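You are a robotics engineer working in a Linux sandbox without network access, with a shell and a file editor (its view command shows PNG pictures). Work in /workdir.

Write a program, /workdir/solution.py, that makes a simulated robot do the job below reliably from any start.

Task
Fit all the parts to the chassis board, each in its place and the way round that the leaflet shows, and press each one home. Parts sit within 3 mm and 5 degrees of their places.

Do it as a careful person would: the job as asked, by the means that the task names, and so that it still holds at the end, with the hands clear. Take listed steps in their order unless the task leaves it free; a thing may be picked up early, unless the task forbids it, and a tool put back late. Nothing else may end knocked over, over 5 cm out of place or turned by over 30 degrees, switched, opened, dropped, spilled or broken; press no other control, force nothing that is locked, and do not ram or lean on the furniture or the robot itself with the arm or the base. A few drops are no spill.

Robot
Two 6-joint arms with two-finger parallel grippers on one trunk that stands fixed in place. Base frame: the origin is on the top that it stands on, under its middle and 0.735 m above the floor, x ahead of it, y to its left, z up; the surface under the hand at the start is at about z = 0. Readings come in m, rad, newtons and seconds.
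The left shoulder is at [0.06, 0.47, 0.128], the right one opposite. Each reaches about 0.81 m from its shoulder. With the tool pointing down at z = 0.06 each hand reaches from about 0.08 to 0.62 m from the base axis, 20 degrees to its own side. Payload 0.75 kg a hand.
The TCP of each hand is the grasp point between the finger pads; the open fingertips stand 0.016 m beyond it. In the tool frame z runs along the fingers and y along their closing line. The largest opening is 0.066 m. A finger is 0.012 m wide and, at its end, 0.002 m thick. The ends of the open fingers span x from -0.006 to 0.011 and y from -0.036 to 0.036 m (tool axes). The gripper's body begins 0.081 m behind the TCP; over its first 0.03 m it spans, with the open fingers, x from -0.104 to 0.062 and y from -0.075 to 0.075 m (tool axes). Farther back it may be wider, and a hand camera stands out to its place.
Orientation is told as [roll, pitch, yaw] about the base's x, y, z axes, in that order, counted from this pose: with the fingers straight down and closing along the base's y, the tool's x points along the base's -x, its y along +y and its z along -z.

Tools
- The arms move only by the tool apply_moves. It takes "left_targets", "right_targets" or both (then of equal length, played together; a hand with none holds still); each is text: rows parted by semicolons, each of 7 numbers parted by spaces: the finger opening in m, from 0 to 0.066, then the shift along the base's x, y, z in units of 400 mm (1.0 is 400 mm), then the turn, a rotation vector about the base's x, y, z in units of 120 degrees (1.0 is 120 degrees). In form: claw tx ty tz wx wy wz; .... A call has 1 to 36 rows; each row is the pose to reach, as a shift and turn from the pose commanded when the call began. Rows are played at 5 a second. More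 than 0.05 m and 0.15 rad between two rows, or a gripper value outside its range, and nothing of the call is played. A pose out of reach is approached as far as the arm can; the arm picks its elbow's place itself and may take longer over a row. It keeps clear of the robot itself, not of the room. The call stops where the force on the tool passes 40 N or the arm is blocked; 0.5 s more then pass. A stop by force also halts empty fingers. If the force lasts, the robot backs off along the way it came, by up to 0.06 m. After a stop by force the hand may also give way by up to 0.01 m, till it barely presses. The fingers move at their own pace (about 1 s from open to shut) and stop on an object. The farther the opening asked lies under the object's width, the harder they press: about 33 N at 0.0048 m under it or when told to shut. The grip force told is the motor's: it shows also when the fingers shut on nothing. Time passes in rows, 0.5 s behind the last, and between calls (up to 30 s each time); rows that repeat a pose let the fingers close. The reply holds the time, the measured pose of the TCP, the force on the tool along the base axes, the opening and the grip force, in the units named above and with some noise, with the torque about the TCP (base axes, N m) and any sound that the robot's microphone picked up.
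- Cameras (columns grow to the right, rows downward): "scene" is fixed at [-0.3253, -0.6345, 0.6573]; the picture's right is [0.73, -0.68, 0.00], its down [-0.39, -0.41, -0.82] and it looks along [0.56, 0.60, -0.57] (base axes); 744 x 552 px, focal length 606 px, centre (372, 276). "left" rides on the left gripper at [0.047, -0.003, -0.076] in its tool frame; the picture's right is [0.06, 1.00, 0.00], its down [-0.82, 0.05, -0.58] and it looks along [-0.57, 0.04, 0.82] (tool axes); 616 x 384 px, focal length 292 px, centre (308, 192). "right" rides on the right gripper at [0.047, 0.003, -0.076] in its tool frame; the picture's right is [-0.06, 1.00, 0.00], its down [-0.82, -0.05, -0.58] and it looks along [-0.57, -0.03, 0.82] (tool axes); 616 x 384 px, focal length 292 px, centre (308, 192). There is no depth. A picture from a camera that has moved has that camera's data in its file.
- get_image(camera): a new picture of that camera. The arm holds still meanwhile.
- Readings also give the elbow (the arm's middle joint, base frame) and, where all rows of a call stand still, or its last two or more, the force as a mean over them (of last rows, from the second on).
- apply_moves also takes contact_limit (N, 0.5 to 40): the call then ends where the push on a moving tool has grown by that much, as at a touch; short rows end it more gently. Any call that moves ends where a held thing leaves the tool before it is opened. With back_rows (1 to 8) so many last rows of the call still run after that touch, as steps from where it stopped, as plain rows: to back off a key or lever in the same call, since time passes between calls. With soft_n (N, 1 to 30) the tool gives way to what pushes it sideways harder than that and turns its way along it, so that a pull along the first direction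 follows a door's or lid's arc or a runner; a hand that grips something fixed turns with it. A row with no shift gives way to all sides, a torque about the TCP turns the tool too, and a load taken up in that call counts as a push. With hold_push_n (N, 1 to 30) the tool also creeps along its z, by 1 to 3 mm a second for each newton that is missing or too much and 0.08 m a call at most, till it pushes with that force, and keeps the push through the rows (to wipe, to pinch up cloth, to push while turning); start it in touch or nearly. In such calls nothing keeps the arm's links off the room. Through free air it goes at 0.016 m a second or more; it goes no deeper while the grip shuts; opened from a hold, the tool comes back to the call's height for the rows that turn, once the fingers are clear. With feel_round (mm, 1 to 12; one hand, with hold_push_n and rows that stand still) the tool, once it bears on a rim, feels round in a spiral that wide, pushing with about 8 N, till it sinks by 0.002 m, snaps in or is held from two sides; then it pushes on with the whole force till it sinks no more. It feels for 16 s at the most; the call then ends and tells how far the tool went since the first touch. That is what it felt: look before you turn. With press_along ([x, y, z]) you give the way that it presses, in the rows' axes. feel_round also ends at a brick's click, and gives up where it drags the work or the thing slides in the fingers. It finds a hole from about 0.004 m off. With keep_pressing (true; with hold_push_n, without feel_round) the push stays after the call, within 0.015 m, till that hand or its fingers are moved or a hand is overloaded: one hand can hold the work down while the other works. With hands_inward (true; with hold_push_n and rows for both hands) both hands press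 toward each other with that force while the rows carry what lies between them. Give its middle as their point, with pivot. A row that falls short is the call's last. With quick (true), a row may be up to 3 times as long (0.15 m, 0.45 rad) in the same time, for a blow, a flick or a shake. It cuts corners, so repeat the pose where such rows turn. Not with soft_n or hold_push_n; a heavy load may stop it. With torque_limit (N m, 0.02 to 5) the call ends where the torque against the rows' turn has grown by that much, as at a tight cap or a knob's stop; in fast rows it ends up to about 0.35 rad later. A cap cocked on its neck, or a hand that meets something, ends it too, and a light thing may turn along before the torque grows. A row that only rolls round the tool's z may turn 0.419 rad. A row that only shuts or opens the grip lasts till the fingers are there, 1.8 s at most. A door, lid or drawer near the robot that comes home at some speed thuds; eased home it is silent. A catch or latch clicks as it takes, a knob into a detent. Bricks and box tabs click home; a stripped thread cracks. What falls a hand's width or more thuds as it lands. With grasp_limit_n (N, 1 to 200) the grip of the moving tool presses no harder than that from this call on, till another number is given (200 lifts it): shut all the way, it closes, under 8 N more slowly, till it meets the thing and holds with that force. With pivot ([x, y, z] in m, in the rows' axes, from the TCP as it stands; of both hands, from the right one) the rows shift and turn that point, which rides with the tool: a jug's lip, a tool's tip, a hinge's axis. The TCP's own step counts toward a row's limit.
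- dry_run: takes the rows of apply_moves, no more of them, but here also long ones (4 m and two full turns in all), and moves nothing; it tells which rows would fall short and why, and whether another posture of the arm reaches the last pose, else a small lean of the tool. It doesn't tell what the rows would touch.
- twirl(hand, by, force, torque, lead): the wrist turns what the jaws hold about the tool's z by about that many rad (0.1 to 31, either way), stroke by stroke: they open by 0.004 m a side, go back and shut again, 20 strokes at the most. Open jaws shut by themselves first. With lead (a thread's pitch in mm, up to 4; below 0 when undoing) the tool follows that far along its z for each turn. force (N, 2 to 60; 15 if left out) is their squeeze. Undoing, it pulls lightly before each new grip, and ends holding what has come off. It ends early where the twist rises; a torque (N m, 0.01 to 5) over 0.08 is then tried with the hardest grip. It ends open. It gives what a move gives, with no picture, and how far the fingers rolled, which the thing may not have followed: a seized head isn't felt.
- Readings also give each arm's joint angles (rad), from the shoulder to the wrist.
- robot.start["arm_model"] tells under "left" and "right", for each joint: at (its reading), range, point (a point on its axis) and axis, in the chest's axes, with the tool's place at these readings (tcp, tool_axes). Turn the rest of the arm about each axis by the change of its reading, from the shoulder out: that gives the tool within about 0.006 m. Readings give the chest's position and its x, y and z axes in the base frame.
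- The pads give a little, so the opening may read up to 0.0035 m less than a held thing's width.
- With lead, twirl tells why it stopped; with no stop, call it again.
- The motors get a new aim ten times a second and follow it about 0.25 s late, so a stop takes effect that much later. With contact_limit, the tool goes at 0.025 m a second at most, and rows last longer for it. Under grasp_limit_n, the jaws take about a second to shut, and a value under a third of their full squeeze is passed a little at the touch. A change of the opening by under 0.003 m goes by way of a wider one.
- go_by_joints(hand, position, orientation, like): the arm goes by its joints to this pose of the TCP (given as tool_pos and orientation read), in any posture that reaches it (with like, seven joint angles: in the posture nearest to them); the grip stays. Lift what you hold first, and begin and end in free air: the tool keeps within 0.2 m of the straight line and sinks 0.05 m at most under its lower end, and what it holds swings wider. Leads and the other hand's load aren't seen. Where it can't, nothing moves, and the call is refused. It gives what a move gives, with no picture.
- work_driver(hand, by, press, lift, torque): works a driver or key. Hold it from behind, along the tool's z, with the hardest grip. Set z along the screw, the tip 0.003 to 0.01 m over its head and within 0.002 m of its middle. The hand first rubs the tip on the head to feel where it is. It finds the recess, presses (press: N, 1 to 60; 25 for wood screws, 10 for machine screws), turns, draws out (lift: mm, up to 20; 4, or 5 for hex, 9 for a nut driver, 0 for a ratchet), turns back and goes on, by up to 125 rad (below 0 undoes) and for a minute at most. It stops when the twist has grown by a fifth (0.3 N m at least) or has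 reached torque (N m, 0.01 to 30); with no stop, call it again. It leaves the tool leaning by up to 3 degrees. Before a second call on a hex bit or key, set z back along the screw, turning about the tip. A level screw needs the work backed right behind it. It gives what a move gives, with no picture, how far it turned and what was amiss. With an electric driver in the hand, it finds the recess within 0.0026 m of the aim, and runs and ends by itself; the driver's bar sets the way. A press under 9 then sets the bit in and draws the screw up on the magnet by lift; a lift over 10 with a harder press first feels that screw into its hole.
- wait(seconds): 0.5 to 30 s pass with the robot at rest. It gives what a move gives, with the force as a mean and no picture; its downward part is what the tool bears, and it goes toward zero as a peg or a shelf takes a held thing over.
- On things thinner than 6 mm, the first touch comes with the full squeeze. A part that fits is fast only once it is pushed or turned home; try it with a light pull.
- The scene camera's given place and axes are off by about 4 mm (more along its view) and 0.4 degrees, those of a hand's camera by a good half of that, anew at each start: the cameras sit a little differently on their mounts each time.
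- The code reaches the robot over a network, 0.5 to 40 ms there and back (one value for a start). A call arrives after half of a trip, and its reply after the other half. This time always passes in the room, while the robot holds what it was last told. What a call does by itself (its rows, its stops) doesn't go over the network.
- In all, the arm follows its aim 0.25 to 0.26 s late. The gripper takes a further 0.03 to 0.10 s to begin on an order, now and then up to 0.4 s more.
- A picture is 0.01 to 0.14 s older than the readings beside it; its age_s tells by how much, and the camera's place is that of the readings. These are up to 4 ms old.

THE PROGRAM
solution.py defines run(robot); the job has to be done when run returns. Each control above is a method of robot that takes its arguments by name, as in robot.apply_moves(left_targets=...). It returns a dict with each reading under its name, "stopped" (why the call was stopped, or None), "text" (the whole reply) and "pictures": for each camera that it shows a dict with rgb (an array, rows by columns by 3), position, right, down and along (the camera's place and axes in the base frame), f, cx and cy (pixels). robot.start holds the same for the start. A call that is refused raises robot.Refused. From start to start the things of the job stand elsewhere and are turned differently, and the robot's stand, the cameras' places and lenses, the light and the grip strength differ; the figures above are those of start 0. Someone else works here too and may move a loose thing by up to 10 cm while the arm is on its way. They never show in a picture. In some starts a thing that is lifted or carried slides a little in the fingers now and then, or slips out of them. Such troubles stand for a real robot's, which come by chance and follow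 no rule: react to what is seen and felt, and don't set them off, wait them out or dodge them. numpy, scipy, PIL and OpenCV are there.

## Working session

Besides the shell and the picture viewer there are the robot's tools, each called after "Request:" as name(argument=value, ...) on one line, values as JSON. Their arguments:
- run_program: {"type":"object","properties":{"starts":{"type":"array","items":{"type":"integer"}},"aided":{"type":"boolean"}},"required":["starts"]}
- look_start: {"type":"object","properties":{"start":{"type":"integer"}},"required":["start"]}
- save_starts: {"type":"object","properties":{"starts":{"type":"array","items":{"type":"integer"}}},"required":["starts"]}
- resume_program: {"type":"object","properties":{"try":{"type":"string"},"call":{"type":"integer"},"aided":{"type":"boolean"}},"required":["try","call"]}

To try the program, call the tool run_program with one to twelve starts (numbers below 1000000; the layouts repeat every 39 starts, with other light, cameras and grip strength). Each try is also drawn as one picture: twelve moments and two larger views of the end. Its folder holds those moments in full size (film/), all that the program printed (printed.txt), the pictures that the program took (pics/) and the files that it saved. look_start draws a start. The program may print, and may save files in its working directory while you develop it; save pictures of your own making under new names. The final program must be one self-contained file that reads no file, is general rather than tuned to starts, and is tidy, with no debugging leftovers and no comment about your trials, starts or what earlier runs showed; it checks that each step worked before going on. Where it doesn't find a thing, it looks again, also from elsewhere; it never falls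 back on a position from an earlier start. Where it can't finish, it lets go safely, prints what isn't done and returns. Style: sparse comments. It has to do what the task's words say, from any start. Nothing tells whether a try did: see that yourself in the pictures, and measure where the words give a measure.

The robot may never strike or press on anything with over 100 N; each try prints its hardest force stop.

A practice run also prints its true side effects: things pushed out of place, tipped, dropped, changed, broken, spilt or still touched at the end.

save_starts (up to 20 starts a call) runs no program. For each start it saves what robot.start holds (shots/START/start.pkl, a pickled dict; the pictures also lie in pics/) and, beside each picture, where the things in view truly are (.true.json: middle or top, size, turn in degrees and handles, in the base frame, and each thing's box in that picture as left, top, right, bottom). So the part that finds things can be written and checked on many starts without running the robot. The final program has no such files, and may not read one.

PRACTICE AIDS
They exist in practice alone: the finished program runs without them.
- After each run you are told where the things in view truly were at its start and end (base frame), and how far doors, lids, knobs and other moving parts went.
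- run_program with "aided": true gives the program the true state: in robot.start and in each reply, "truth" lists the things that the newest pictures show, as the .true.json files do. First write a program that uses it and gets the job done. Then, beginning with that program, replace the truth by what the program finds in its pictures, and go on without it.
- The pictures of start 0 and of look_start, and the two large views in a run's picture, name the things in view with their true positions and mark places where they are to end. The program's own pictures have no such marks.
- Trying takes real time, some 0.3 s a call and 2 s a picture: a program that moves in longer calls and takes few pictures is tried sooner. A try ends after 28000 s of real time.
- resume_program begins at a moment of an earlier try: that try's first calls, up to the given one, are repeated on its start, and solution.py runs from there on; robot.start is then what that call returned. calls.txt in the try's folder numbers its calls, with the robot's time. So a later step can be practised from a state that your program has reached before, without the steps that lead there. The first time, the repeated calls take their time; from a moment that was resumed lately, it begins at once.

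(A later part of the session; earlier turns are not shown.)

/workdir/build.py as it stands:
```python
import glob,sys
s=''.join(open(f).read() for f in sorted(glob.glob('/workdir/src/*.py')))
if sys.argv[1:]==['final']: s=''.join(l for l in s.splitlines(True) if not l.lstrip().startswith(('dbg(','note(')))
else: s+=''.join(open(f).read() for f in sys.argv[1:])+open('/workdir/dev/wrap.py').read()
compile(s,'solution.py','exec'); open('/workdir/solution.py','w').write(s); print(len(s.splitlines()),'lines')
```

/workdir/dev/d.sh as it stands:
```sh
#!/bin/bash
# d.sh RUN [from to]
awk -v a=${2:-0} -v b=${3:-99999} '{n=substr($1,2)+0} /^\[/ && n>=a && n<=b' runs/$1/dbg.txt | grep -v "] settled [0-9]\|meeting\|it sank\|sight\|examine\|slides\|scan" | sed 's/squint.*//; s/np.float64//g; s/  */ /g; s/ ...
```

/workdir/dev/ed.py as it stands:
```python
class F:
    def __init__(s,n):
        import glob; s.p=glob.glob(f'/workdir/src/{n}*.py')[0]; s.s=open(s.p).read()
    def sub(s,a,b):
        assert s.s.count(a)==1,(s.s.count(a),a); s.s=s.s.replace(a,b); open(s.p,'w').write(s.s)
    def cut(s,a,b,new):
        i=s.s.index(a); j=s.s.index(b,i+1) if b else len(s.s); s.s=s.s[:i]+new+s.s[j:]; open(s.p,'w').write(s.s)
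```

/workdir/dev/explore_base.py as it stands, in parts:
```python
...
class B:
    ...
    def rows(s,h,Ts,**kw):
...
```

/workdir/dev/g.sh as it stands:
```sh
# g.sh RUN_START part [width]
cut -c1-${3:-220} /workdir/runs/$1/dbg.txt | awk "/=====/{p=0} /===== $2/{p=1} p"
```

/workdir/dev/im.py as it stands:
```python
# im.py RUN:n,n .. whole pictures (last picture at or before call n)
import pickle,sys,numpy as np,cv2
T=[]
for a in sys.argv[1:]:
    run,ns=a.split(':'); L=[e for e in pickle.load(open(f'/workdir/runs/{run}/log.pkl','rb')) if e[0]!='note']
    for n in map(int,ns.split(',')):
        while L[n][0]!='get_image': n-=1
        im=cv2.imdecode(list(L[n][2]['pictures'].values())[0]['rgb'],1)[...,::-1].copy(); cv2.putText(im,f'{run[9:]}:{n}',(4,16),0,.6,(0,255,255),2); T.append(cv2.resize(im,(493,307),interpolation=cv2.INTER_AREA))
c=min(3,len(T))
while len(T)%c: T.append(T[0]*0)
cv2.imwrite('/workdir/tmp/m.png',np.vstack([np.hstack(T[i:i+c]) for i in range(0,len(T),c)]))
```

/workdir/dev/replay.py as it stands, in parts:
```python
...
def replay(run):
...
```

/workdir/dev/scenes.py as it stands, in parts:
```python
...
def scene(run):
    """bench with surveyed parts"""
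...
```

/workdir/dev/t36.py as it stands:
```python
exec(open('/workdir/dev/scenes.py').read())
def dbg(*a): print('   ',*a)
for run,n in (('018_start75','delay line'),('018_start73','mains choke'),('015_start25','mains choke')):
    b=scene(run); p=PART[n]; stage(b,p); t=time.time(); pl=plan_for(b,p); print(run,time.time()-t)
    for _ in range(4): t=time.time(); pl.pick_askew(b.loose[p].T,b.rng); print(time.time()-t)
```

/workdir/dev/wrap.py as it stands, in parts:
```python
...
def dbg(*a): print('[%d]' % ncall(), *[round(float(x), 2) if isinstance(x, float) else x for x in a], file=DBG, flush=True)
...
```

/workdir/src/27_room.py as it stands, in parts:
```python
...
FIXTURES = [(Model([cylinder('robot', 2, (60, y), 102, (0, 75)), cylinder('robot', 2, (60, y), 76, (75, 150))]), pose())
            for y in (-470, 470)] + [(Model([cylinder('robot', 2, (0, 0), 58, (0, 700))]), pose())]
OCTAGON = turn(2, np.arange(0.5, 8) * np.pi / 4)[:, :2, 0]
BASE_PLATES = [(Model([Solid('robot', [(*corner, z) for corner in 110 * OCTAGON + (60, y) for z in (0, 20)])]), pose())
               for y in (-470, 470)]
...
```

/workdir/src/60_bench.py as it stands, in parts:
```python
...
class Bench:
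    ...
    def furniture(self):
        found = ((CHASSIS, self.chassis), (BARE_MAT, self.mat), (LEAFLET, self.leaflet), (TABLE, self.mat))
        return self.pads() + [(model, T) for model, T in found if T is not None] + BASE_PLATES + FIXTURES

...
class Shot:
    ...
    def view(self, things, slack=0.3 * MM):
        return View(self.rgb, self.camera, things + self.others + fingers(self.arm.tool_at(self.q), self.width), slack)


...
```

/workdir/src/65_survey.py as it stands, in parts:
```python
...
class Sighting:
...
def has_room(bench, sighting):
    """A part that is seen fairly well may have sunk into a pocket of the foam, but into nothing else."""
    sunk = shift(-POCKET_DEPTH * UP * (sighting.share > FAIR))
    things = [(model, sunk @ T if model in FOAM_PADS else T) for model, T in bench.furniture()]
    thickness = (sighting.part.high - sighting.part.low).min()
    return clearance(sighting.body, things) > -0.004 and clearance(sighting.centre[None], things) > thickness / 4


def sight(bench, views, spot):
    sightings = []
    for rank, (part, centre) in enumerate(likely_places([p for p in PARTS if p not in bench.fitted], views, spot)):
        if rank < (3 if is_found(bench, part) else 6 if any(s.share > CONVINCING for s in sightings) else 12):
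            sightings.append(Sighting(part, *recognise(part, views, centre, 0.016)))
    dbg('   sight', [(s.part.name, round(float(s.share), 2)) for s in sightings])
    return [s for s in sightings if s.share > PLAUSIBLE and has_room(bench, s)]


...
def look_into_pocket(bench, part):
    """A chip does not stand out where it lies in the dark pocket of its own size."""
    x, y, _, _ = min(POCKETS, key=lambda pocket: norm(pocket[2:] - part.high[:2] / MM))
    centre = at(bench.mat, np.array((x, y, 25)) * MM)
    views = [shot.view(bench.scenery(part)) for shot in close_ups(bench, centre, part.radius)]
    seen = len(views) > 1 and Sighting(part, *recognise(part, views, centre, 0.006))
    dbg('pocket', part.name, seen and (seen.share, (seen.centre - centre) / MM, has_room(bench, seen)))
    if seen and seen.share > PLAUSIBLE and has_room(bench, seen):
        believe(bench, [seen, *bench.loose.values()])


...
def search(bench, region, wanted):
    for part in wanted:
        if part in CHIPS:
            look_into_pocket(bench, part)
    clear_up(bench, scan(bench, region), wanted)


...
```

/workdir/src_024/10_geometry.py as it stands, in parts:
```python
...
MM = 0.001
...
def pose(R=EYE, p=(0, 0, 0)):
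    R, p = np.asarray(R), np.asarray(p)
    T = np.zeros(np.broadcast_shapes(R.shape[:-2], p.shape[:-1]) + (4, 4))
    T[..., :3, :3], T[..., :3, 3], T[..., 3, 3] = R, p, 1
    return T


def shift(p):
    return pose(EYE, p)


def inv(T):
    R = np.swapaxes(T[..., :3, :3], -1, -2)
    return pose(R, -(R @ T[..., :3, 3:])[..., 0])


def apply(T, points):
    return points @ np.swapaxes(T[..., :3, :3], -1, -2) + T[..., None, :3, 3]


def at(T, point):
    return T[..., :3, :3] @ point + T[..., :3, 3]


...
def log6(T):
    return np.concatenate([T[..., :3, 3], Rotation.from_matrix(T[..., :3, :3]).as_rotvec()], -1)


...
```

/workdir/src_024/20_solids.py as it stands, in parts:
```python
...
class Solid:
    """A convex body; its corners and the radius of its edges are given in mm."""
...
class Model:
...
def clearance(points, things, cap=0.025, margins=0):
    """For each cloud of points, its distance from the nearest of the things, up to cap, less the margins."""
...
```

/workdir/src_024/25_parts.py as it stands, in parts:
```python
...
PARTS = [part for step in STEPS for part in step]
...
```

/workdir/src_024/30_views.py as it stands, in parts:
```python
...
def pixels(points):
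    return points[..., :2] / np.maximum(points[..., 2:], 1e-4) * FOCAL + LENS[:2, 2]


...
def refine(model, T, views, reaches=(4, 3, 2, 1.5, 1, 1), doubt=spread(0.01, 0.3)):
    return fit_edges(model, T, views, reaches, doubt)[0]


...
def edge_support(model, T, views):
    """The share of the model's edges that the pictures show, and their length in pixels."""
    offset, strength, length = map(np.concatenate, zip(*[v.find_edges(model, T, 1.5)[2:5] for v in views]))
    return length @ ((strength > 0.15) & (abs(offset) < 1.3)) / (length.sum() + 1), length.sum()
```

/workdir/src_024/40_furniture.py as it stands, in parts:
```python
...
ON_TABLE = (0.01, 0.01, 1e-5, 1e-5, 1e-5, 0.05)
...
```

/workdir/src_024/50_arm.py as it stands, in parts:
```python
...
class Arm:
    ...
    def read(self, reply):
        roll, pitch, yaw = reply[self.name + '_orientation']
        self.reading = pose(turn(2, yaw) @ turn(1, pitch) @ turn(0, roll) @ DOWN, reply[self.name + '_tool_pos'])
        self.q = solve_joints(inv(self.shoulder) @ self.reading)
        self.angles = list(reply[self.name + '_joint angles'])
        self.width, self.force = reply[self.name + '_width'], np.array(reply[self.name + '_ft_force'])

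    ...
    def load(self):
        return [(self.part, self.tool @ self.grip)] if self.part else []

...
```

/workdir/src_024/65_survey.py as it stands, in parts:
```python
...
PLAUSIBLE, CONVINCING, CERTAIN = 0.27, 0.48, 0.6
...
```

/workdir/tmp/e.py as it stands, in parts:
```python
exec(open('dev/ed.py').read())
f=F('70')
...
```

```bash
cd /workdir && ls -lt dev | head -8; ls -lt tmp | head -5; cat dev/$(ls -t dev | head -1); cat dev/scenes.py; cat dev/mk5.py; cat dev/cap.py
```

```text
total 420
-rw-r--r-- 1 agent agent   954 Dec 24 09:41 t38.py
-rw-r--r-- 1 agent agent   484 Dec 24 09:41 sv2.py
-rw-r--r-- 1 agent agent  1336 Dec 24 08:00 t37.py
-rwxr-xr-x 1 agent agent   276 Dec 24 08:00 d.sh
-rw-r--r-- 1 agent agent 50485 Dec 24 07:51 x5.py
-rw-r--r-- 1 agent agent  1427 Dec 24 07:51 mk5.py
-rw-r--r-- 1 agent agent   371 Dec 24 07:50 t36.py
total 1420108
-rw-r--r-- 1 agent agent   1084758 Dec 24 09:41 m.png
-rw-r--r-- 1 agent agent    765332 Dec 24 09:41 slim_024_start105.pkl
-rw-r--r-- 1 agent agent    714372 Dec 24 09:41 slim_024_start81.pkl
-rw-r--r-- 1 agent agent    705537 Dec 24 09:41 slim_024_start104.pkl
exec(open('/workdir/dev/scenes.py').read())
R=[]
for f in sorted(glob.glob('tmp/slim_018*')+glob.glob('tmp/slim_024*')):
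    run=f[9:-4]; b=scene(run)
    for n,k,d in pickle.load(open(f,'rb'))[1]:
        if k=='pic' and d['tag']=='loc':
            p=PART[d['part']]; s=Sighting(p,d['T'],.3,0); F=b.furniture()
            R.append((round((clearance(s.centre[None],F)-(p.high-p.low).min()/4)/MM,1),round(clearance(s.body,F)/MM,1),run,n,p.name,(s.centre/MM).round()))
R.sort(key=lambda r:r[0]); print(len(R))
for r in R:
    if r[0]<1.8 or r[1]<-2: print(*r)
b,shots,notes,qs=replay('024_start83'); T=[]
for n in (1011,1013,1015):
    while n not in shots: n-=1
    s=shots[n]; im=np.uint8(255*(s.rgb[...,::-1]/255)**.6).copy()
    for z in (0,20):
        u=pixels(apply(inv(s.camera),np.array([(*c,z) for c in 110*OCTAGON+(60,470)])*MM)); cv2.polylines(im,[np.int32(u)],True,(0,255,255*(z>0)),1)
    T.append(im)
cv2.imwrite('tmp/m.png',np.hstack(T))
exec(open('/workdir/dev/replay.py').read())
def scene(run):
    """bench with surveyed parts"""
    s=int(run.split('start')[1]); b=Bench(Fake(pickle.load(open(f'/workdir/shots/{s%39}/start.pkl','rb')))); b.keep_out=[]
    if run.startswith('008'):
        b.chassis=pickle.load(open('/workdir/tmp/chassis.pkl','rb'))[s]; b.mat=pickle.load(open('/workdir/tmp/room.pkl','rb'))[s]; b.leaflet=b.mat@shift([0,.163,0])
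        b.all={PART[k]:Sighting(PART[k],T,.6,1) for k,T in pickle.load(open('/workdir/tmp/poses.pkl','rb'))[s].items()}; return b
    b.all={}
    for n,k,d in pickle.load(open(f'/workdir/tmp/slim_{run}.pkl','rb'))[1]:
        if k=='cal':
            for a,x in zip(b.arms,d['e']): a.errors=x
            b.chassis,b.mat,b.leaflet=d['ch'],d['mat'],d['leaflet']
        if k=='survey': b.all={PART[p]:Sighting(PART[p],*v) for p,v in d['loose'].items()}; got=set()
        if k=='pic' and d['tag']=='loc' and (PART[d['part']] not in b.all or d['part']=='mains choke'): b.all[PART[d['part']]]=Sighting(PART[d['part']],d['T'],.6,1)
    return b
def stage(b,part):
    i=PARTS.index(part); b.fitted=PARTS[:i]; b.loose={p:s for p,s in b.all.items() if p in PARTS[i:]}
# writes dev/x5.py: single parts with a stored calibration: mk5.py CAP RUN:part,part ...
exec(open('/workdir/dev/scenes.py').read())
D={}
for arg in sys.argv[2:]:
    run,names=arg.split(':'); names=[next((p.name for p in PARTS if n in p.name),n) for n in names.split(',')]
    b=scene(run); s=int(run.split('start')[1])
    key=tuple(np.round(pickle.load(open(f'/workdir/shots/{s}/start.pkl','rb'))['left_tool_pos'],4).tolist())
    D[key]=dict(s=s,e=[a.errors.tolist() for a in b.arms],ch=b.chassis.tolist(),mat=b.mat.tolist(),leaflet=b.leaflet.tolist(),names=names,loose={p.name:x.T.tolist() for p,x in b.all.items() if x.share>.3 and (s,p.name)!=(69,'long chip')})
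open('/workdir/dev/x5.py','w').write('\nCASES='+repr(D)+'''
TIME_ALLOWED=%s
def assemble(b):
    c=CASES[min(CASES,key=lambda k:norm(np.array(k)-b.robot.start['left_tool_pos']))]; dbg('case',c['s']); P={p.name:p for p in PARTS}
    for a,e in zip(b.arms,c['e']): a.errors=np.array(e)
    b.chassis,b.mat,b.leaflet=(np.array(c[k]) for k in ('ch','mat','leaflet')); b.keep_out=[]
    note('cal', e=[a.errors for a in b.arms], ch=b.chassis, mat=b.mat, leaflet=b.leaflet)
    b.loose={P[n]:Sighting(P[n],np.array(T),.6,1) for n,T in c['loose'].items()}
    for n in c['names']:
        if n=='pockets': look_into_pocket(b,CHIPS[0])
        elif n=='ahead': clear_ahead(b)
        else: fit(b,P[n])
    print('FITTED',[p.name for p in b.fitted])
'''%sys.argv[1])

TIME_ALLOWED = 4200
```

```bash
cd /workdir && cat > dev/t39.py <<'E'
exec(open('/workdir/dev/scenes.py').read())
b,shots,notes,qs=replay('024_start83')
for y in (470,-470):
    c=np.array([60,y,0])*MM; S=[]
    for n,s in shots.items():
        ring=np.array([(*k,0) for k in 112*OCTAGON+(60,y)])*MM
        l=apply(inv(s.camera),ring); u=pixels(l)
        ok=(l[:,2]>.05)&(l[:,2]<.33)&(u[:,0]>0)&(u[:,0]<616)&(u[:,1]>0)&(u[:,1]<250)
        if ok.sum()>=2: S.append(s)
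    print(y,len(S)); S=S[::max(1,len(S)//14)]
    V=[s.view([t for t in b.furniture() if not any(t[0] is p[0] for p in BASE_PLATES)]) for s in S]
    for h in (2,4,6,8,10,14):
        print(h,[(r,round(edge_support(Model([Solid('robot',[(*k,z) for k in r*OCTAGON+(60,y) for z in (0,h)])],4*MM),pose(),V)[0],2)) for r in (106,108,109,110,111,112,114,116,118)])
E
python3 dev/t39.py 2>&1 | sed 's/np.float64//g'
```

```text
470 55
2 [(106, (0.31)), (108, (0.33)), (109, (0.36)), (110, (0.36)), (111, (0.32)), (112, (0.32)), (114, (0.41)), (116, (0.53)), (118, (0.5))]
4 [(106, (0.27)), (108, (0.34)), (109, (0.37)), (110, (0.29)), (111, (0.32)), (112, (0.33)), (114, (0.4)), (116, (0.52)), (118, (0.5))]
6 [(106, (0.27)), (108, (0.31)), (109, (0.35)), (110, (0.33)), (111, (0.31)), (112, (0.31)), (114, (0.4)), (116, (0.51)), (118, (0.51))]
8 [(106, (0.25)), (108, (0.33)), (109, (0.34)), (110, (0.32)), (111, (0.3)), (112, (0.29)), (114, (0.39)), (116, (0.5)), (118, (0.49))]
10 [(106, (0.27)), (108, (0.31)), (109, (0.34)), (110, (0.31)), (111, (0.29)), (112, (0.28)), (114, (0.37)), (116, (0.46)), (118, (0.5))]
14 [(106, (0.24)), (108, (0.32)), (109, (0.34)), (110, (0.32)), (111, (0.27)), (112, (0.29)), (114, (0.36)), (116, (0.44)), (118, (0.46))]
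-470 7
2 [(106, (0.61)), (108, (0.51)), (109, (0.53)), (110, (0.52)), (111, (0.38)), (112, (0.4)), (114, (0.34)), (116, (0.23)), (118, (0.17))]
4 [(106, (0.51)), (108, (0.6)), (109, (0.59)), (110, (0.47)), (111, (0.43)), (112, (0.44)), (114, (0.36)), (116, (0.28)), (118, (0.16))]
6 [(106, (0.47)), (108, (0.57)), (109, (0.63)), (110, (0.53)), (111, (0.36)), (112, (0.4)), (114, (0.36)), (116, (0.26)), (118, (0.18))]
8 [(106, (0.48)), (108, (0.56)), (109, (0.59)), (110, (0.53)), (111, (0.44)), (112, (0.42)), (114, (0.37)), (116, (0.28)), (118, (0.19))]
10 [(106, (0.55)), (108, (0.49)), (109, (0.55)), (110, (0.5)), (111, (0.41)), (112, (0.47)), (114, (0.33)), (116, (0.3)), (118, (0.2))]
14 [(106, (0.4)), (108, (0.54)), (109, (0.61)), (110, (0.53)), (111, (0.39)), (112, (0.45)), (114, (0.37)), (116, (0.34)), (118, (0.22))]
```

```bash
cd /workdir && cat > dev/t39.py <<'E'
exec(open('/workdir/dev/scenes.py').read())
b,shots,notes,qs=replay('024_start83'); rows=[]
for y in (470,-470):
    c=np.array([60,y,0])*MM; S=[]
    for n,s in shots.items():
        ring=np.array([(*k,0) for k in 112*OCTAGON+(60,y)])*MM
        l=apply(inv(s.camera),ring); u=pixels(l)
        ok=(l[:,2]>.05)&(l[:,2]<.33)&(u[:,0]>0)&(u[:,0]<616)&(u[:,1]>0)&(u[:,1]<250)
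        if ok.sum()>=2: S.append((-ok.sum(),n,s))
    S.sort(key=lambda r:r[:2]); T=[]
    for _,n,s in S[:6:3]:
        im=cv2.resize(np.uint8(255*(s.rgb[...,::-1]/255)**.5),None,fx=1.5,fy=1.5,interpolation=cv2.INTER_CUBIC)
        for z in (0,20):
            u=pixels(apply(inv(s.camera),np.array([(*k,z) for k in 110*OCTAGON+(60,y)])*MM))*1.5
            for p in u: cv2.circle(im,tuple(int(v) for v in p.clip(-9999,9999)),2,(0,255,255*(z>0)),-1)
        T.append(im)
    rows.append(np.hstack(T))
cv2.imwrite('tmp/m.png',np.vstack(rows))
E
python3 dev/t39.py
```

```text
(no output)
```

View /workdir/tmp/m.png

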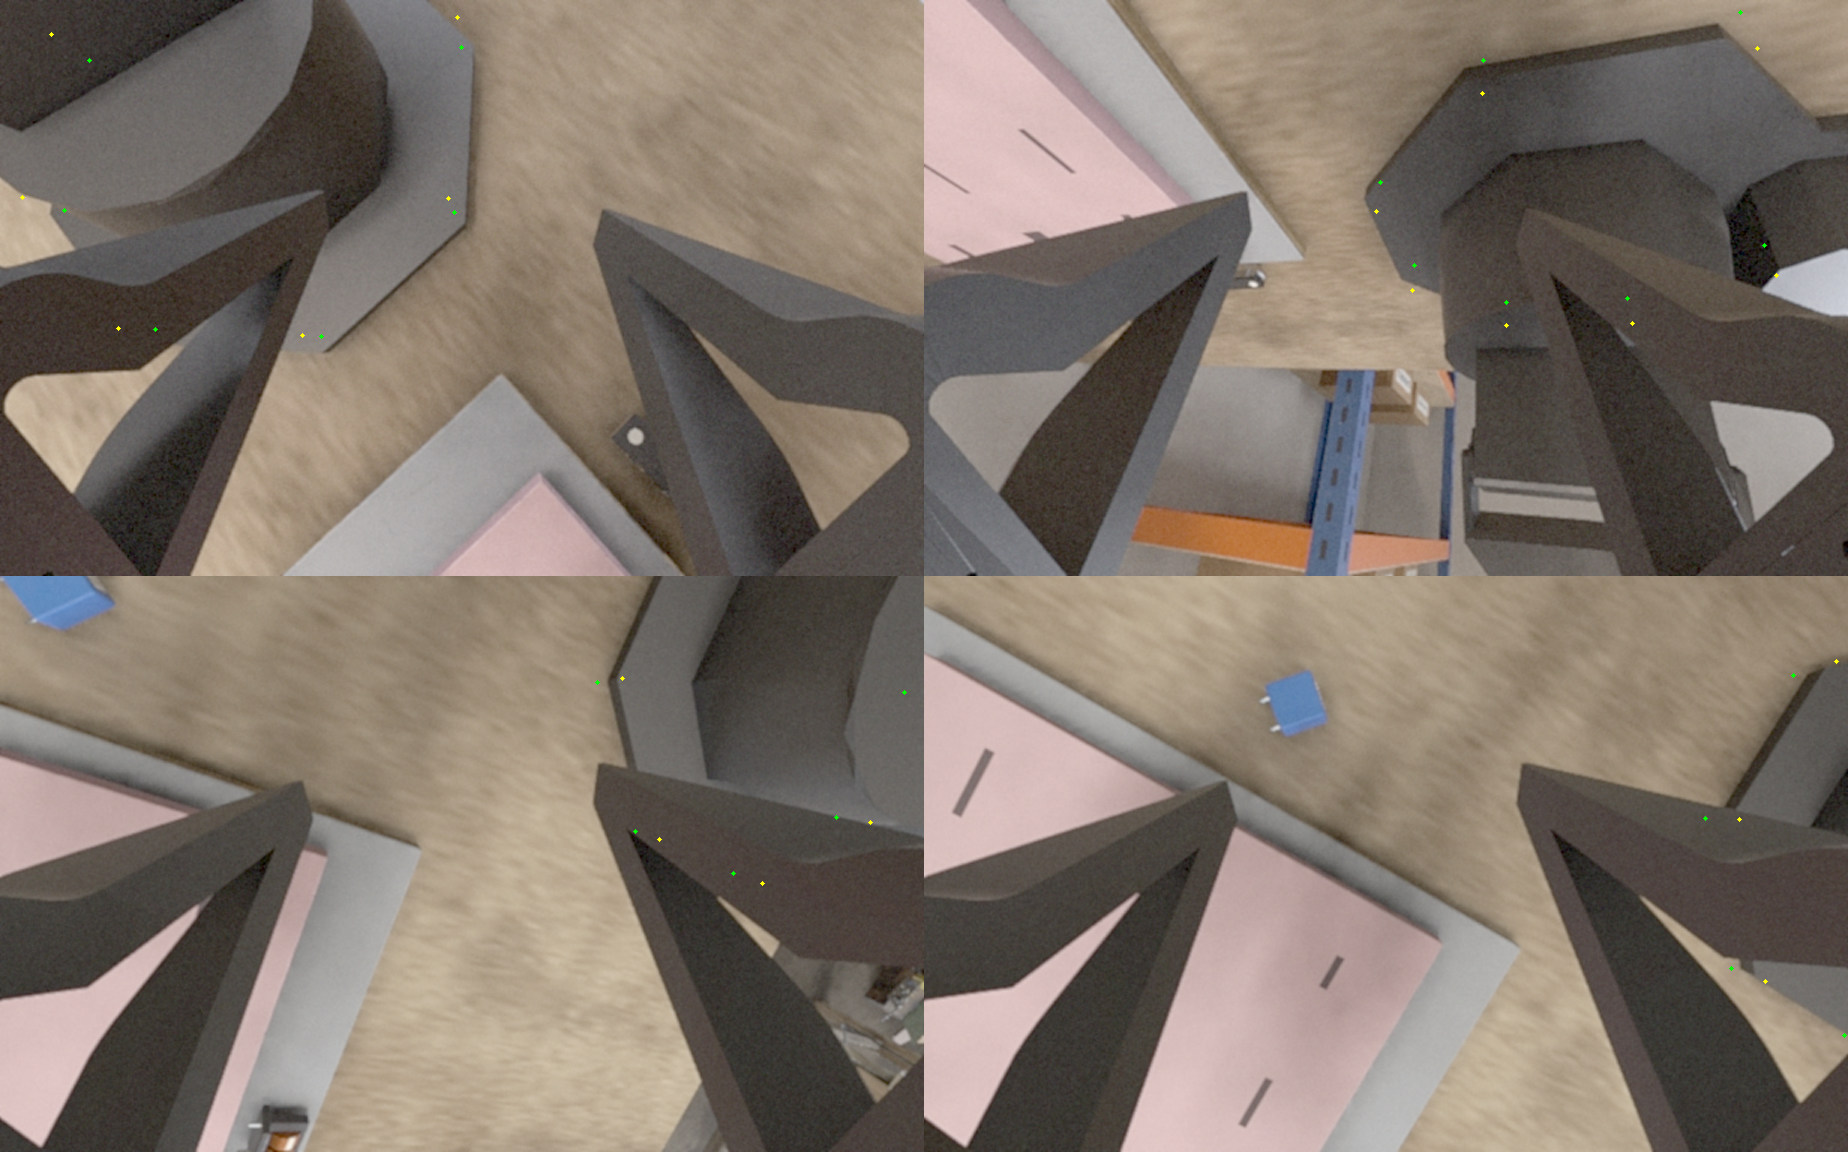

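```bash
cd /workdir && cat > dev/t39.py <<'E'
exec(open('/workdir/dev/scenes.py').read())
P=Model([Solid('robot',[(*k,z) for k in 110*OCTAGON for z in (0,9)])],4*MM)
for run in ('024_start83','024_start85','024_start104'):
  b,shots,notes,qs=replay(run)
  for arm,y in zip(b.arms,(470,-470)):
    S=[]
    for n,s in shots.items():
        ring=np.array([(*k,0) for k in 112*OCTAGON+(60,y)])*MM
        l=apply(inv(s.camera),ring); u=pixels(l)
        ok=(l[:,2]>.05)&(l[:,2]<.33)&(u[:,0]>0)&(u[:,0]<616)&(u[:,1]>0)&(u[:,1]<250)
        if ok.sum()>=2: S.append(s)
    S=S[::max(1,len(S)//10)]
    V=[s.view([t for t in b.furniture() if not any(t[0] is p[0] for p in BASE_PLATES+FIXTURES)]) for s in S]
    if not V: continue
    T=refine(P,shift(np.array([60,y,0])*MM),V,(10,8,5,3,2,1.5),ON_TABLE)
    print(run,y,len(S),(T[:3,3]/MM).round(1),round(log6(T)[5],3),edge_support(P,T,V)[0].round(2),'base',(at(arm.base,np.array([0,0,-.128]))/MM).round(1))
E
python3 dev/t39.py 2>&1 | sed 's/np.float64//g'
```

```text
024_start83 470 11 [ 68.7 469.6   0. ] -0.01 0.61 base [ 57.7 471.6   2.4]
024_start83 -470 7 [  56.7 -471.4    0. ] -0.012 0.6 base [  60.7 -472.     0.8]
024_start85 470 12 [ 59.4 465.6   0. ] 0.004 0.66 base [ 61.8 470.1   1. ]
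024_start85 -470 11 [  62.3 -475.8    0. ] 0.002 0.56 base [  59.  -472.3    1.4]
024_start104 470 11 [ 59.1 471.7   0. ] 0.011 0.65 base [ 59.9 470.2   1. ]
024_start104 -470 11 [  71.6 -469.5    0. ] 0.012 0.57 base [  60.1 -470.8    1.9]
```

```bash
cd /workdir && python3 - <<'E'
exec(open('dev/ed.py').read())
F('27').sub("for z in (0, 20)])]), pose())","for z in (0, 10)])]), pose())")
E
cat > dev/t38.py <<'E'
exec(open('/workdir/dev/scenes.py').read())
import re
R=[]
for f in sorted(glob.glob('tmp/slim_018*')+glob.glob('tmp/slim_024*')):
    run=f[9:-4]; b=scene(run)
    sh=[float(re.search(r'share (\S+)',l).group(1)) for l in open(f'runs/{run}/dbg.txt') if 'LOCATED' in l]
    L=[(n,d) for n,k,d in pickle.load(open(f,'rb'))[1] if k=='pic' and d['tag']=='loc']
    assert len(L)==len(sh),(run,len(L),len(sh))
    for (n,d),share in zip(L,sh):
        p=PART[d['part']]; s=Sighting(p,d['T'],share,0); F=b.furniture()
        if not has_room(b,s): print(run,n,p.name,share,(s.centre/MM).round(),round((clearance(s.centre[None],F)-(p.high-p.low).min()/4)/MM,1),round(clearance(s.body,F)/MM,1))
        R.append((p.name,share,has_room(b,s)))
for p in PARTS:
    v=np.sort([s for n,s,h in R if n==p.name and h]); print(p.name,len(v),v[:5],np.median(v))
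E
python3 dev/t38.py 2>&1 | sed 's/np.float64//g'
```

```text
018_start41 1173 brown capacitor 0.06 [153. 483.   6.] -10.7 -13.8
018_start69 478 silver heat sink 0.38 [489. -57.  16.] -0.1 -5.9
018_start69 922 long chip 0.41 [449. -66.  17.] -6.5 -3.4
018_start69 929 long chip 0.39 [449. -67.  16.] -6.9 -3.1
018_start69 948 mains choke -0.55 [ 186. -334.    2.] -3.0 -9.8
018_start69 1288 long chip 0.35 [449. -66.  17.] -6.7 -3.4
024_start104 1174 short chip -0.27 [359. 378.   8.] 4.7 -9.7
024_start116 1083 long chip 0.43 [453. 135.  21.] -3.6 -2.7
024_start83 1015 long chip 0.51 [164. 485.   8.] -1.4 -5.2
024_start90 884 tuner 0.21 [591. 308.  15.] 11.0 -7.2
green card 24 [0.54 0.57 0.57 0.59 0.59] 0.645
red card 24 [0.57 0.57 0.59 0.6  0.61] 0.665
blue card 25 [0.54 0.54 0.57 0.57 0.57] 0.61
yellow card 24 [0.48 0.55 0.57 0.57 0.57] 0.645
flyback transformer 26 [-0.12  0.49  0.51  0.58  0.59] 0.64
silver heat sink 24 [0.43 0.5  0.53 0.59 0.6 ] 0.67
yellow transformer 30 [0.52 0.57 0.57 0.57 0.58] 0.645
gold heat sink 25 [0.53 0.59 0.63 0.64 0.65] 0.73
tuner 26 [0.47 0.47 0.48 0.48 0.5 ] 0.6
blue capacitor 29 [0.47 0.64 0.66 0.66 0.67] 0.79
brown capacitor 35 [0.59 0.6  0.64 0.64 0.65] 0.72
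delay line 27 [0.65 0.66 0.74 0.76 0.78] 0.83
long chip 23 [0.46 0.46 0.53 0.54 0.56] 0.63
mains choke 58 [0.49 0.52 0.56 0.57 0.57] 0.64
fuse carrier 25 [0.5  0.54 0.6  0.61 0.61] 0.69
relay 24 [0.65 0.7  0.7  0.71 0.72] 0.76
thermistor 28 [-0.47  0.48  0.48  0.55  0.55] 0.69
short chip 24 [0.46 0.47 0.49 0.54 0.6 ] 0.695
```

```bash
cd /workdir && python3 - <<'E'
exec(open('dev/ed.py').read())
f=F('65')
f.sub('''def sight(bench, views, spot):''','''def is_credible(bench, sighting):
    return sighting.share > (PLAUSIBLE if has_room(bench, sighting) else CERTAIN)


def sight(bench, views, spot):''')
f.sub("return [s for s in sightings if s.share > PLAUSIBLE and has_room(bench, s)]","return [s for s in sightings if is_credible(bench, s)]")
f.sub("if seen and seen.share > PLAUSIBLE and has_room(bench, seen):","if seen and is_credible(bench, seen):")
E
(time python3 dev/fake.py 21 chip cap fuse) 2>&1 | tail -15 > tmp/f21.txt &
(time python3 dev/t36.py) 2>&1 | tail -30; wait; cat tmp/f21.txt
```

```text
    askew 0 5.311302271786653 [ 0.145 -0.144 -0.472] 50.15611161888451 34.00000184774399 [-0.392 -0.057 -0.918]
0.35376906394958496
    askew 0 6.335398395963676 [ 0.172 -0.09  -0.52 ] 48.110156618659275 34.00000184774399 [-0.349 -0.013 -0.937]
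0.3636627197265625
    askew 0 6.627322952035657 [-0.053  0.12   0.314] 41.2075254436002 28.00000086426735 [-0.238  0.297 -0.925]
0.341292142868042
    askew 0 5.462979344246781 [-0.154 -0.074  0.595] 46.236846299634465 28.00000086426735 [-0.291  0.135 -0.947]
0.33946800231933594
018_start73 0.8809754848480225
    askew 1 9.380881266119895 [-0.071  0.081  0.625] 34.23538571240724 26.799999999999997 [-0.265  0.324 -0.908]
0.413909912109375
    askew 1 9.324326535002523 [-0.047  0.046  0.606] 35.30347186788751 26.799999999999997 [-0.277  0.36  -0.891]
0.39287352561950684
    askew 1 9.356156486249244 [-0.112  0.068  0.597] 32.91264369665028 26.799999999999997 [-0.301  0.299 -0.906]
0.3933684825897217
    askew 1 9.232115815407585 [-0.045  0.1    0.601] 34.7987846143981 26.799999999999997 [-0.237  0.333 -0.913]
0.4166262149810791
015_start25 0.07285618782043457
    askew 1 4.167865597259751 [ 0.254 -0.131 -0.289] 28.309736062294032 15.911435708403587 [-0.29   0.058 -0.955]
0.42943882942199707
    askew 1 2.8129807305723427 [ 0.214 -0.139 -0.109] 25.2623989083924 15.911435708403587 [-0.267  0.004 -0.964]
0.38126468658447266
    askew 1 4.169434973790892 [ 0.253 -0.064 -0.2  ] 28.10690144146942 15.911435708403587 [-0.253  0.099 -0.962]
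0.38222193717956543
    askew 1 4.266027552117433 [ 0.274 -0.057 -0.168] 25.666187353841583 15.911435708403587 [-0.267  0.113 -0.957]
0.3790590763092041

real	0m7.116s
user	0m6.774s
sys	0m0.176s
21 5 blue capa g2 99s/5; brown cap g2 95s/3; long chip g1 61s/2; fuse carr g2 90s/2; short chi g4 174s/4 | sim 530 pics 90

real	0m16.689s
user	0m16.330s
sys	0m0.296s
```

Request:
save_starts(starts=[85,83])

```text
shots/85: start.pkl, pics/000_scene.true.json, pics/000_right.true.json, pics/000_left.true.json
shots/83: start.pkl, pics/000_scene.true.json, pics/000_right.true.json, pics/000_left.true.json
```

```bash
cd /workdir && python3 dev/mk5.py 520 "024_start85:ahead,choke,fuse" "024_start83:long chip" && python3 build.py dev/x5.py && python3 - <<'E'
exec(open('/workdir/dev/scenes.py').read())
b=scene('024_start85')
for p,s in b.all.items(): print(p.name,(s.centre/MM).round(),round(s.share,2))
E
```

```text
2437 lines
flyback transformer [426. 401.  31.] 0.63
blue capacitor [ 550. -268.   15.] 0.84
green card [463. 256.  45.] 0.69
gold heat sink [176. 333.  10.] 0.75
red card [ 382. -234.   46.] 0.65
delay line [227. 177.  17.] 0.84
yellow card [ 464. -234.   46.] 0.64
yellow transformer [ 332. -186.   33.] 0.63
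tuner [521. 390.  24.] 0.56
blue card [298. 326.  44.] 0.6
silver heat sink [ 502. -430.   24.] 0.61
fuse carrier [487.   6.  24.] 0.77
brown capacitor [366. 388.  15.] 0.64
relay [ 250. -323.   25.] 0.66
short chip [180. 239.   9.] 0.65
long chip [ 392. -453.   15.] 0.56
thermistor [ 228. -267.   21.] 0.66
```

Request:
run_program(starts=[85,83], aided=true)

```text
start 85: the program ran to its end; ended at 326 s after 159 calls; force stops 0; side effects: none; picture: runs/026_start85/film.png
truly, at the start (base frame, m): chassis board middle [0.355, -0.02, 0.027], turned -90.0 degrees; green module card middle [0.462, 0.26, 0.043], turned -90.0 degrees; red module card middle [0.38, -0.23, 0.043], turned -90.0 degrees; blue module card middle [0.298, 0.33, 0.043], turned -90.0 degrees; yellow module card middle [0.462, -0.23, 0.043], turned -90.0 degrees; flyback transformer middle [0.428, 0.405, 0.028], turned -96.0 degrees; silver heat sink middle [0.499, -0.426, 0.022], turned -26.0 degrees; yellow transformer middle [0.331, -0.182, 0.03], turned 180.0 degrees; gold heat sink middle [0.176, 0.338, 0.009], turned -95.0 degrees; tuner can middle [0.521, 0.394, 0.023], turned -114.0 degrees; large blue capacitor middle [0.548, -0.265, 0.012], turned 93.0 degrees; small brown capacitor middle [0.366, 0.392, 0.014], turned 19.0 degrees; delay line middle [0.227, 0.182, 0.016], turned -13.0 degrees; long chip middle [0.387, -0.448, 0.008], turned 162.0 degrees; mains choke middle [0.297, -0.231, 0.027], turned 90.0 degrees; fuse carrier middle [0.486, 0.01, 0.022], turned 138.0 degrees
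truly, at the end (base frame, m): chassis board middle [0.355, -0.02, 0.027], turned -90.0 degrees; green module card middle [0.462, 0.26, 0.043], turned -90.0 degrees; red module card middle [0.38, -0.23, 0.043], turned -90.0 degrees; blue module card middle [0.298, 0.33, 0.043], turned -90.0 degrees; yellow module card middle [0.462, -0.23, 0.043], turned -90.0 degrees; flyback transformer middle [0.428, 0.405, 0.028], turned -96.0 degrees; silver heat sink middle [0.499, -0.426, 0.022], turned -26.0 degrees; yellow transformer middle [0.331, -0.182, 0.03], turned 180.0 degrees; gold heat sink middle [0.176, 0.338, 0.009], turned -95.0 degrees; tuner can middle [0.521, 0.394, 0.023], turned -114.0 degrees; large blue capacitor middle [0.548, -0.265, 0.012], turned 93.0 degrees; small brown capacitor middle [0.366, 0.392, 0.014], turned 19.0 degrees; delay line middle [0.227, 0.182, 0.016], turned -13.0 degrees; long chip middle [0.387, -0.448, 0.008], turned 162.0 degrees; mains choke middle [0.281, 0.084, 0.046], turned -90.0 degrees; fuse carrier middle [0.281, 0.037, 0.049], turned 91.0 degrees
FITTED ['mains choke', 'fuse carrier']
Not fitted: green card, red card, blue card, yellow card, flyback transformer, silver heat sink, yellow transformer, gold heat sink, tuner, blue capacitor, brown capacitor, delay line, long chip, relay, thermistor, short chip
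real 444 in calls 396, calls 159 pics 49 sim 326

start 83: the program ran to its end; ended at 28 s after 10 calls; force stops 0; side effects: none; picture: runs/026_start83/film.png
truly, at the start (base frame, m): chassis board middle [0.362, 0.121, 0.027], turned -1.0 degrees; green module card middle [0.462, 0.36, 0.043], turned -90.0 degrees; red module card middle [0.38, -0.13, 0.043], turned -90.0 degrees; blue module card middle [0.298, 0.43, 0.043], turned -90.0 degrees; yellow module card middle [0.462, -0.13, 0.043], turned -90.0 degrees; flyback transformer middle [0.378, 0.36, 0.047], turned -90.0 degrees; silver heat sink middle [0.283, -0.036, 0.02], turned 53.0 degrees; yellow transformer middle [0.521, -0.39, 0.017], turned 13.0 degrees; gold heat sink middle [0.331, 0.522, 0.009], turned 37.0 degrees; tuner can middle [0.56, 0.384, 0.023], turned -14.0 degrees; large blue capacitor middle [0.328, -0.064, 0.024], turned 180.0 degrees; small brown capacitor middle [0.575, 0.458, 0.01], turned 114.0 degrees; delay line middle [0.228, 0.434, 0.016], turned -171.0 degrees; long chip middle [0.246, -0.098, 0.018], turned 101.0 degrees; mains choke middle [0.24, -0.161, 0.019], turned 88.0 degrees; fuse carrier middle [0.544, 0.313, 0.011], turned 26.0 degrees
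truly, at the end (base frame, m): chassis board middle [0.362, 0.121, 0.027], turned -1.0 degrees; green module card middle [0.462, 0.36, 0.043], turned -90.0 degrees; red module card middle [0.38, -0.13, 0.043], turned -90.0 degrees; blue module card middle [0.298, 0.43, 0.043], turned -90.0 degrees; yellow module card middle [0.462, -0.13, 0.043], turned -90.0 degrees; flyback transformer middle [0.378, 0.36, 0.047], turned -90.0 degrees; silver heat sink middle [0.283, -0.036, 0.02], turned 53.0 degrees; yellow transformer middle [0.521, -0.39, 0.017], turned 13.0 degrees; gold heat sink middle [0.331, 0.522, 0.009], turned 37.0 degrees; tuner can middle [0.56, 0.384, 0.023], turned -14.0 degrees; large blue capacitor middle [0.328, -0.064, 0.024], turned 180.0 degrees; small brown capacitor middle [0.575, 0.458, 0.01], turned 114.0 degrees; delay line middle [0.228, 0.434, 0.016], turned -171.0 degrees; long chip middle [0.246, -0.098, 0.018], turned 101.0 degrees; mains choke middle [0.24, -0.161, 0.019], turned 88.0 degrees; fuse carrier middle [0.544, 0.313, 0.011], turned 26.0 degrees
long chip: no hand can get at it
FITTED []
Not fitted: green card, red card, blue card, yellow card, flyback transformer, silver heat sink, yellow transformer, gold heat sink, tuner, blue capacitor, brown capacitor, delay line, long chip, mains choke, fuse carrier, relay, thermistor, short chip
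real 26 in calls 21, calls 10 pics 3 sim 28
```

```bash
cd /workdir && bash dev/d.sh 026_start83 | cut -c1-220; echo; bash dev/g.sh 024_start83 "long chip" | cut -c1-200 | head -70; python3 dev/im.py 026_start83:4,7,9 2>&1 | tail -2; ls runs/026_start83/pics
```

```text
[0] case 83
[0] ===== long chip
[9] LOCATED long chip [165.03 492.07 9.2 ] moved [-0.81 0.37 -4.3 ] up [-0.15 -0.12 -0.98] share 0.4 lead 0.0
[9] pick None 40 pad None spare None
[9] pick None 40 pad None spare None
[9] pick None 40 pad None spare None
[9] pick None 40 pad None spare None
[9] askew 0 inf [0.15 -0.13 -0.76] 33.24 14.0 [0.14 0.93 -0.33]
[9] askew 0 inf [-0.29 0.02 0.8 ] 50.48 14.0 [0.11 0.26 -0.96]
[9] askew 0 inf [-0.22 -0.09 -0.35] 25.69 14.0 [-0.29 0.71 -0.65]
[9] askew 0 inf [-0.21 0.05 -0.58] 61.31 14.0 [-0.35 0.16 -0.92]
[9] SETBACK no hand can get at it

[1005] ===== long chip
[1015] LOCATED long chip [163.75 485.22   8.16] moved [-2.09 -6.49 -5.34] up [0.01 0.   1.  ] share 0.51 lead 0.06
[1023] examine [164.   432.     5.01] 0.67 
[1023]    sight [('short chip', 0.44), ('long chip', 0.45), ('mains choke', 0.27), ('thermistor', 0.12)]
[1031] examine [294.68 499.02  -1.41] 0.53 again
[1031]    sight [('short chip', 0.68), ('mains choke', 0.29), ('fuse carrier', 0.37), ('thermistor', 0.2)]
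[1031] pick None 40 pad None spare None
[1031] pick None 40 pad None spare None
[1031] pick None 40 pad None spare None
[1031] pick None 40 pad None spare None
[1031] askew 0 inf [ 0.17 -0.05  0.01] 20.91 14.0 [-0.18 -0.73 -0.66]
[1031] askew 0 inf [-0.2   0.01 -0.74] 37.51 14.0 [ 0.19  0.93 -0.32]
[1031] askew 0 inf [-0.07  0.07 -0.7 ] 51.12 14.0 [ 0.08  0.04 -1.  ]
[1031] askew 0 inf [0.25 0.1  0.57] 50.84 14.0 [-0.27 -0.23 -0.93]
[1031] SETBACK no hand can get at it
[1039] pocket long chip (np.float64(0.1671737654592998), array([-0.  ,  1.03, -3.34]), np.False_)
[1041] scan [ 0.26 -0.24  0.03] 1.0000001 True
[1043] scan [ 0.5  -0.31  0.02] 0.9990792 True
[1045] scan [ 0.35 -0.    0.02] 0.96258986 True
[1047] scan [ 0.32 -0.38  0.01] 0.8757074 True
[1049] scan [ 0.5  -0.    0.02] 0.8170935 True
[1051] scan [ 0.59 -0.39  0.01] 0.66727084 True
[1053] scan [ 0.2  -0.39  0.01] 0.40466982 True
[1055] scan [ 0.32 -0.14  0.03] 0.21871418 True
[1057] scan [ 0.22 -0.    0.01] 0.17760554 True
[1059] scan [ 0.11 -0.27  0.01] 0.13030724 True
[1062] scan [0.27 0.36 0.03] 0.9992557 True
[1064] scan [0.37 0.5  0.01] 0.94792897 True
[1066] scan [0.41 0.16 0.04] 0.8054512 True
[1068] scan [0.57 0.46 0.01] 0.80023783 True
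[1070] scan [0.24 0.56 0.01] 0.5811967 True
[1072] scan [0.48 0.26 0.03] 0.5786725 True
[1074] scan [0.15 0.38 0.01] 0.35622558 True
[1076] scan [0.14 0.12 0.01] 0.30233198 True
[1079] scan [0.51 0.15 0.02] 0.2700426 True
[1081] scan [0.29 0.15 0.04] 0.1805214 True
[1083] scan [0.6  0.58 0.01] 0.17710686 True
[1083] no route left [ 0.17  0.81 -0.91  0.12  1.79  0.6 ] [ 1.41 -0.33  0.8  -0.25  1.65 -0.44]
[1085] scan [0.14 0.56 0.01] 0.16535622 True
[1093] examine [ 248.   -104.     17.01] 0.62 
[1093]    sight [('fuse carrier', 0.06), ('short chip', 0.42), ('mains choke', 0.19), ('long chip', 0.44), ('thermistor', -0.2)]
[1101] examine [456.   -44.    17.01] 0.59 
[1101]    sight [('thermistor', 0.5), ('fuse carrier', 0.06), ('short chip', 0.18), ('long chip', 0.18)]
[1104] no route left [-0.22 -0.11  0.78  0.27  1.66  0.49] [ 1.43 -0.09  0.75 -0.25  1.74  0.41]
[1104] no route left [-0.22 -0.11  0.78  0.27  1.66  0.49] [ 1.39  0.02  0.7  -0.31  1.77 -0.36]
[1106] no route left [ 0.6  -0.16  0.66  0.    1.57  2.68] [ 1.41 -0.16  0.77 -0.22  1.73  0.68]
[1106] no route left [ 0.6  -0.16  0.66  0.    1.57  2.68] [ 1.28 -0.26  0.78 -0.21  1.71  0.45]
[1106] no route left [ 0.6  -0.16  0.66  0.    1.57  2.68] [ 1.41 -0.41  0.87 -0.23  1.68  0.6 ]
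[1109] examine [156.   524.     5.01] 0.58 
[1109]    sight [('short chip', 0.37), ('long chip', 0.41), ('mains choke', 0.25)]
[1111] no route left [ 0.73 -0.12  0.71  0.02  1.66 -0.  ] [ 1.6  -0.17  0.77 -0.24  1.71  0.23]
[1111] no route left [ 0.73 -0.12  0.71  0.02  1.66 -0.  ] [ 1.6  -0.03  0.74 -0.28  1.72 -0.31]
[1113] no route left [ 0.02 -0.07  0.7   0.22  1.76 -0.19] [ 1.47  0.06  0.63 -0.23  1.8  -0.09]
[1113] no route left [ 0.02 -0.07  0.7   0.22  1.76 -0.19] [ 1.32 -0.25  0.74 -0.26  1.63 -1.56]
[1113] no route left [ 0.02 -0.07  0.7   0.22  1.76 -0.19] [ 1.29 -0.28  0.79 -0.25  1.59 -1.55]
[1116] examine [136.   548.     5.01] 0.51 
[1116]    sight [('short chip', 0.47), ('long chip', 0.37), ('mains choke', 0.32)]
[1116] no route left [ 0.44 -0.21  0.69  0.06  1.58 -2.49] [ 1.38 -0.33  0.83 -0.19  1.57 -0.77]
[1116] no route left [ 0.44 -0.21  0.69  0.06  1.58 -2.49] [ 1.34 -0.29  0.81 -0.12  1.6   0.23]
[1116] no route left [ 0.44 -0.21  0.69  0.06  1.58 -2.49] [ 1.3  -0.14  0.72 -0.12  1.67 -0.07]
[1119] no route left [ 0.59 -0.19  0.75  0.16  1.66  0.29] [ 1.39 -0.36  0.79 -0.06  1.57  1.61]
[1119] no route left [ 0.59 -0.19  0.75  0.16  1.66  0.29] [ 1.45 -0.2   0.71 -0.09  1.69  0.94]
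[1119] no route left [ 0.59 -0.19  0.75  0.16  1.66  0.29] [ 1.46 -0.48  0.89 -0.15  1.57  0.24]
[1119] no route left [ 0.59 -0.19  0.75  0.16  1.66  0.29] [ 1.52 -0.05  0.66 -0.18  1.75 -0.03]
[1120] no route left [-0.44 -0.34  0.44  0.    1.5   0.28] [ 1.54 -0.37  0.84 -0.12  1.52  2.03]
[1120] no route left [-0.44 -0.34  0.44  0.    1.5   0.28] [ 1.37 -0.24  0.72 -0.07  1.57  2.39]
[1123] examine [120.   564.     5.01] 0.56 
[1123]    sight [('short chip', 0.48), ('long chip', 0.36), ('mains choke', 0.27)]
[1132] examine [152.   412.     5.01] 0.47 
[1132]    sight [('short chip', 0.55), ('long chip', 0.52), ('mains choke', 0.35)]
000_left.json
000_left.png
000_right.json
000_right.png
000_scene.json
000_scene.png
006_left.json
006_left.png
009_left.json
009_left.png
012_left.json
012_left.png
```

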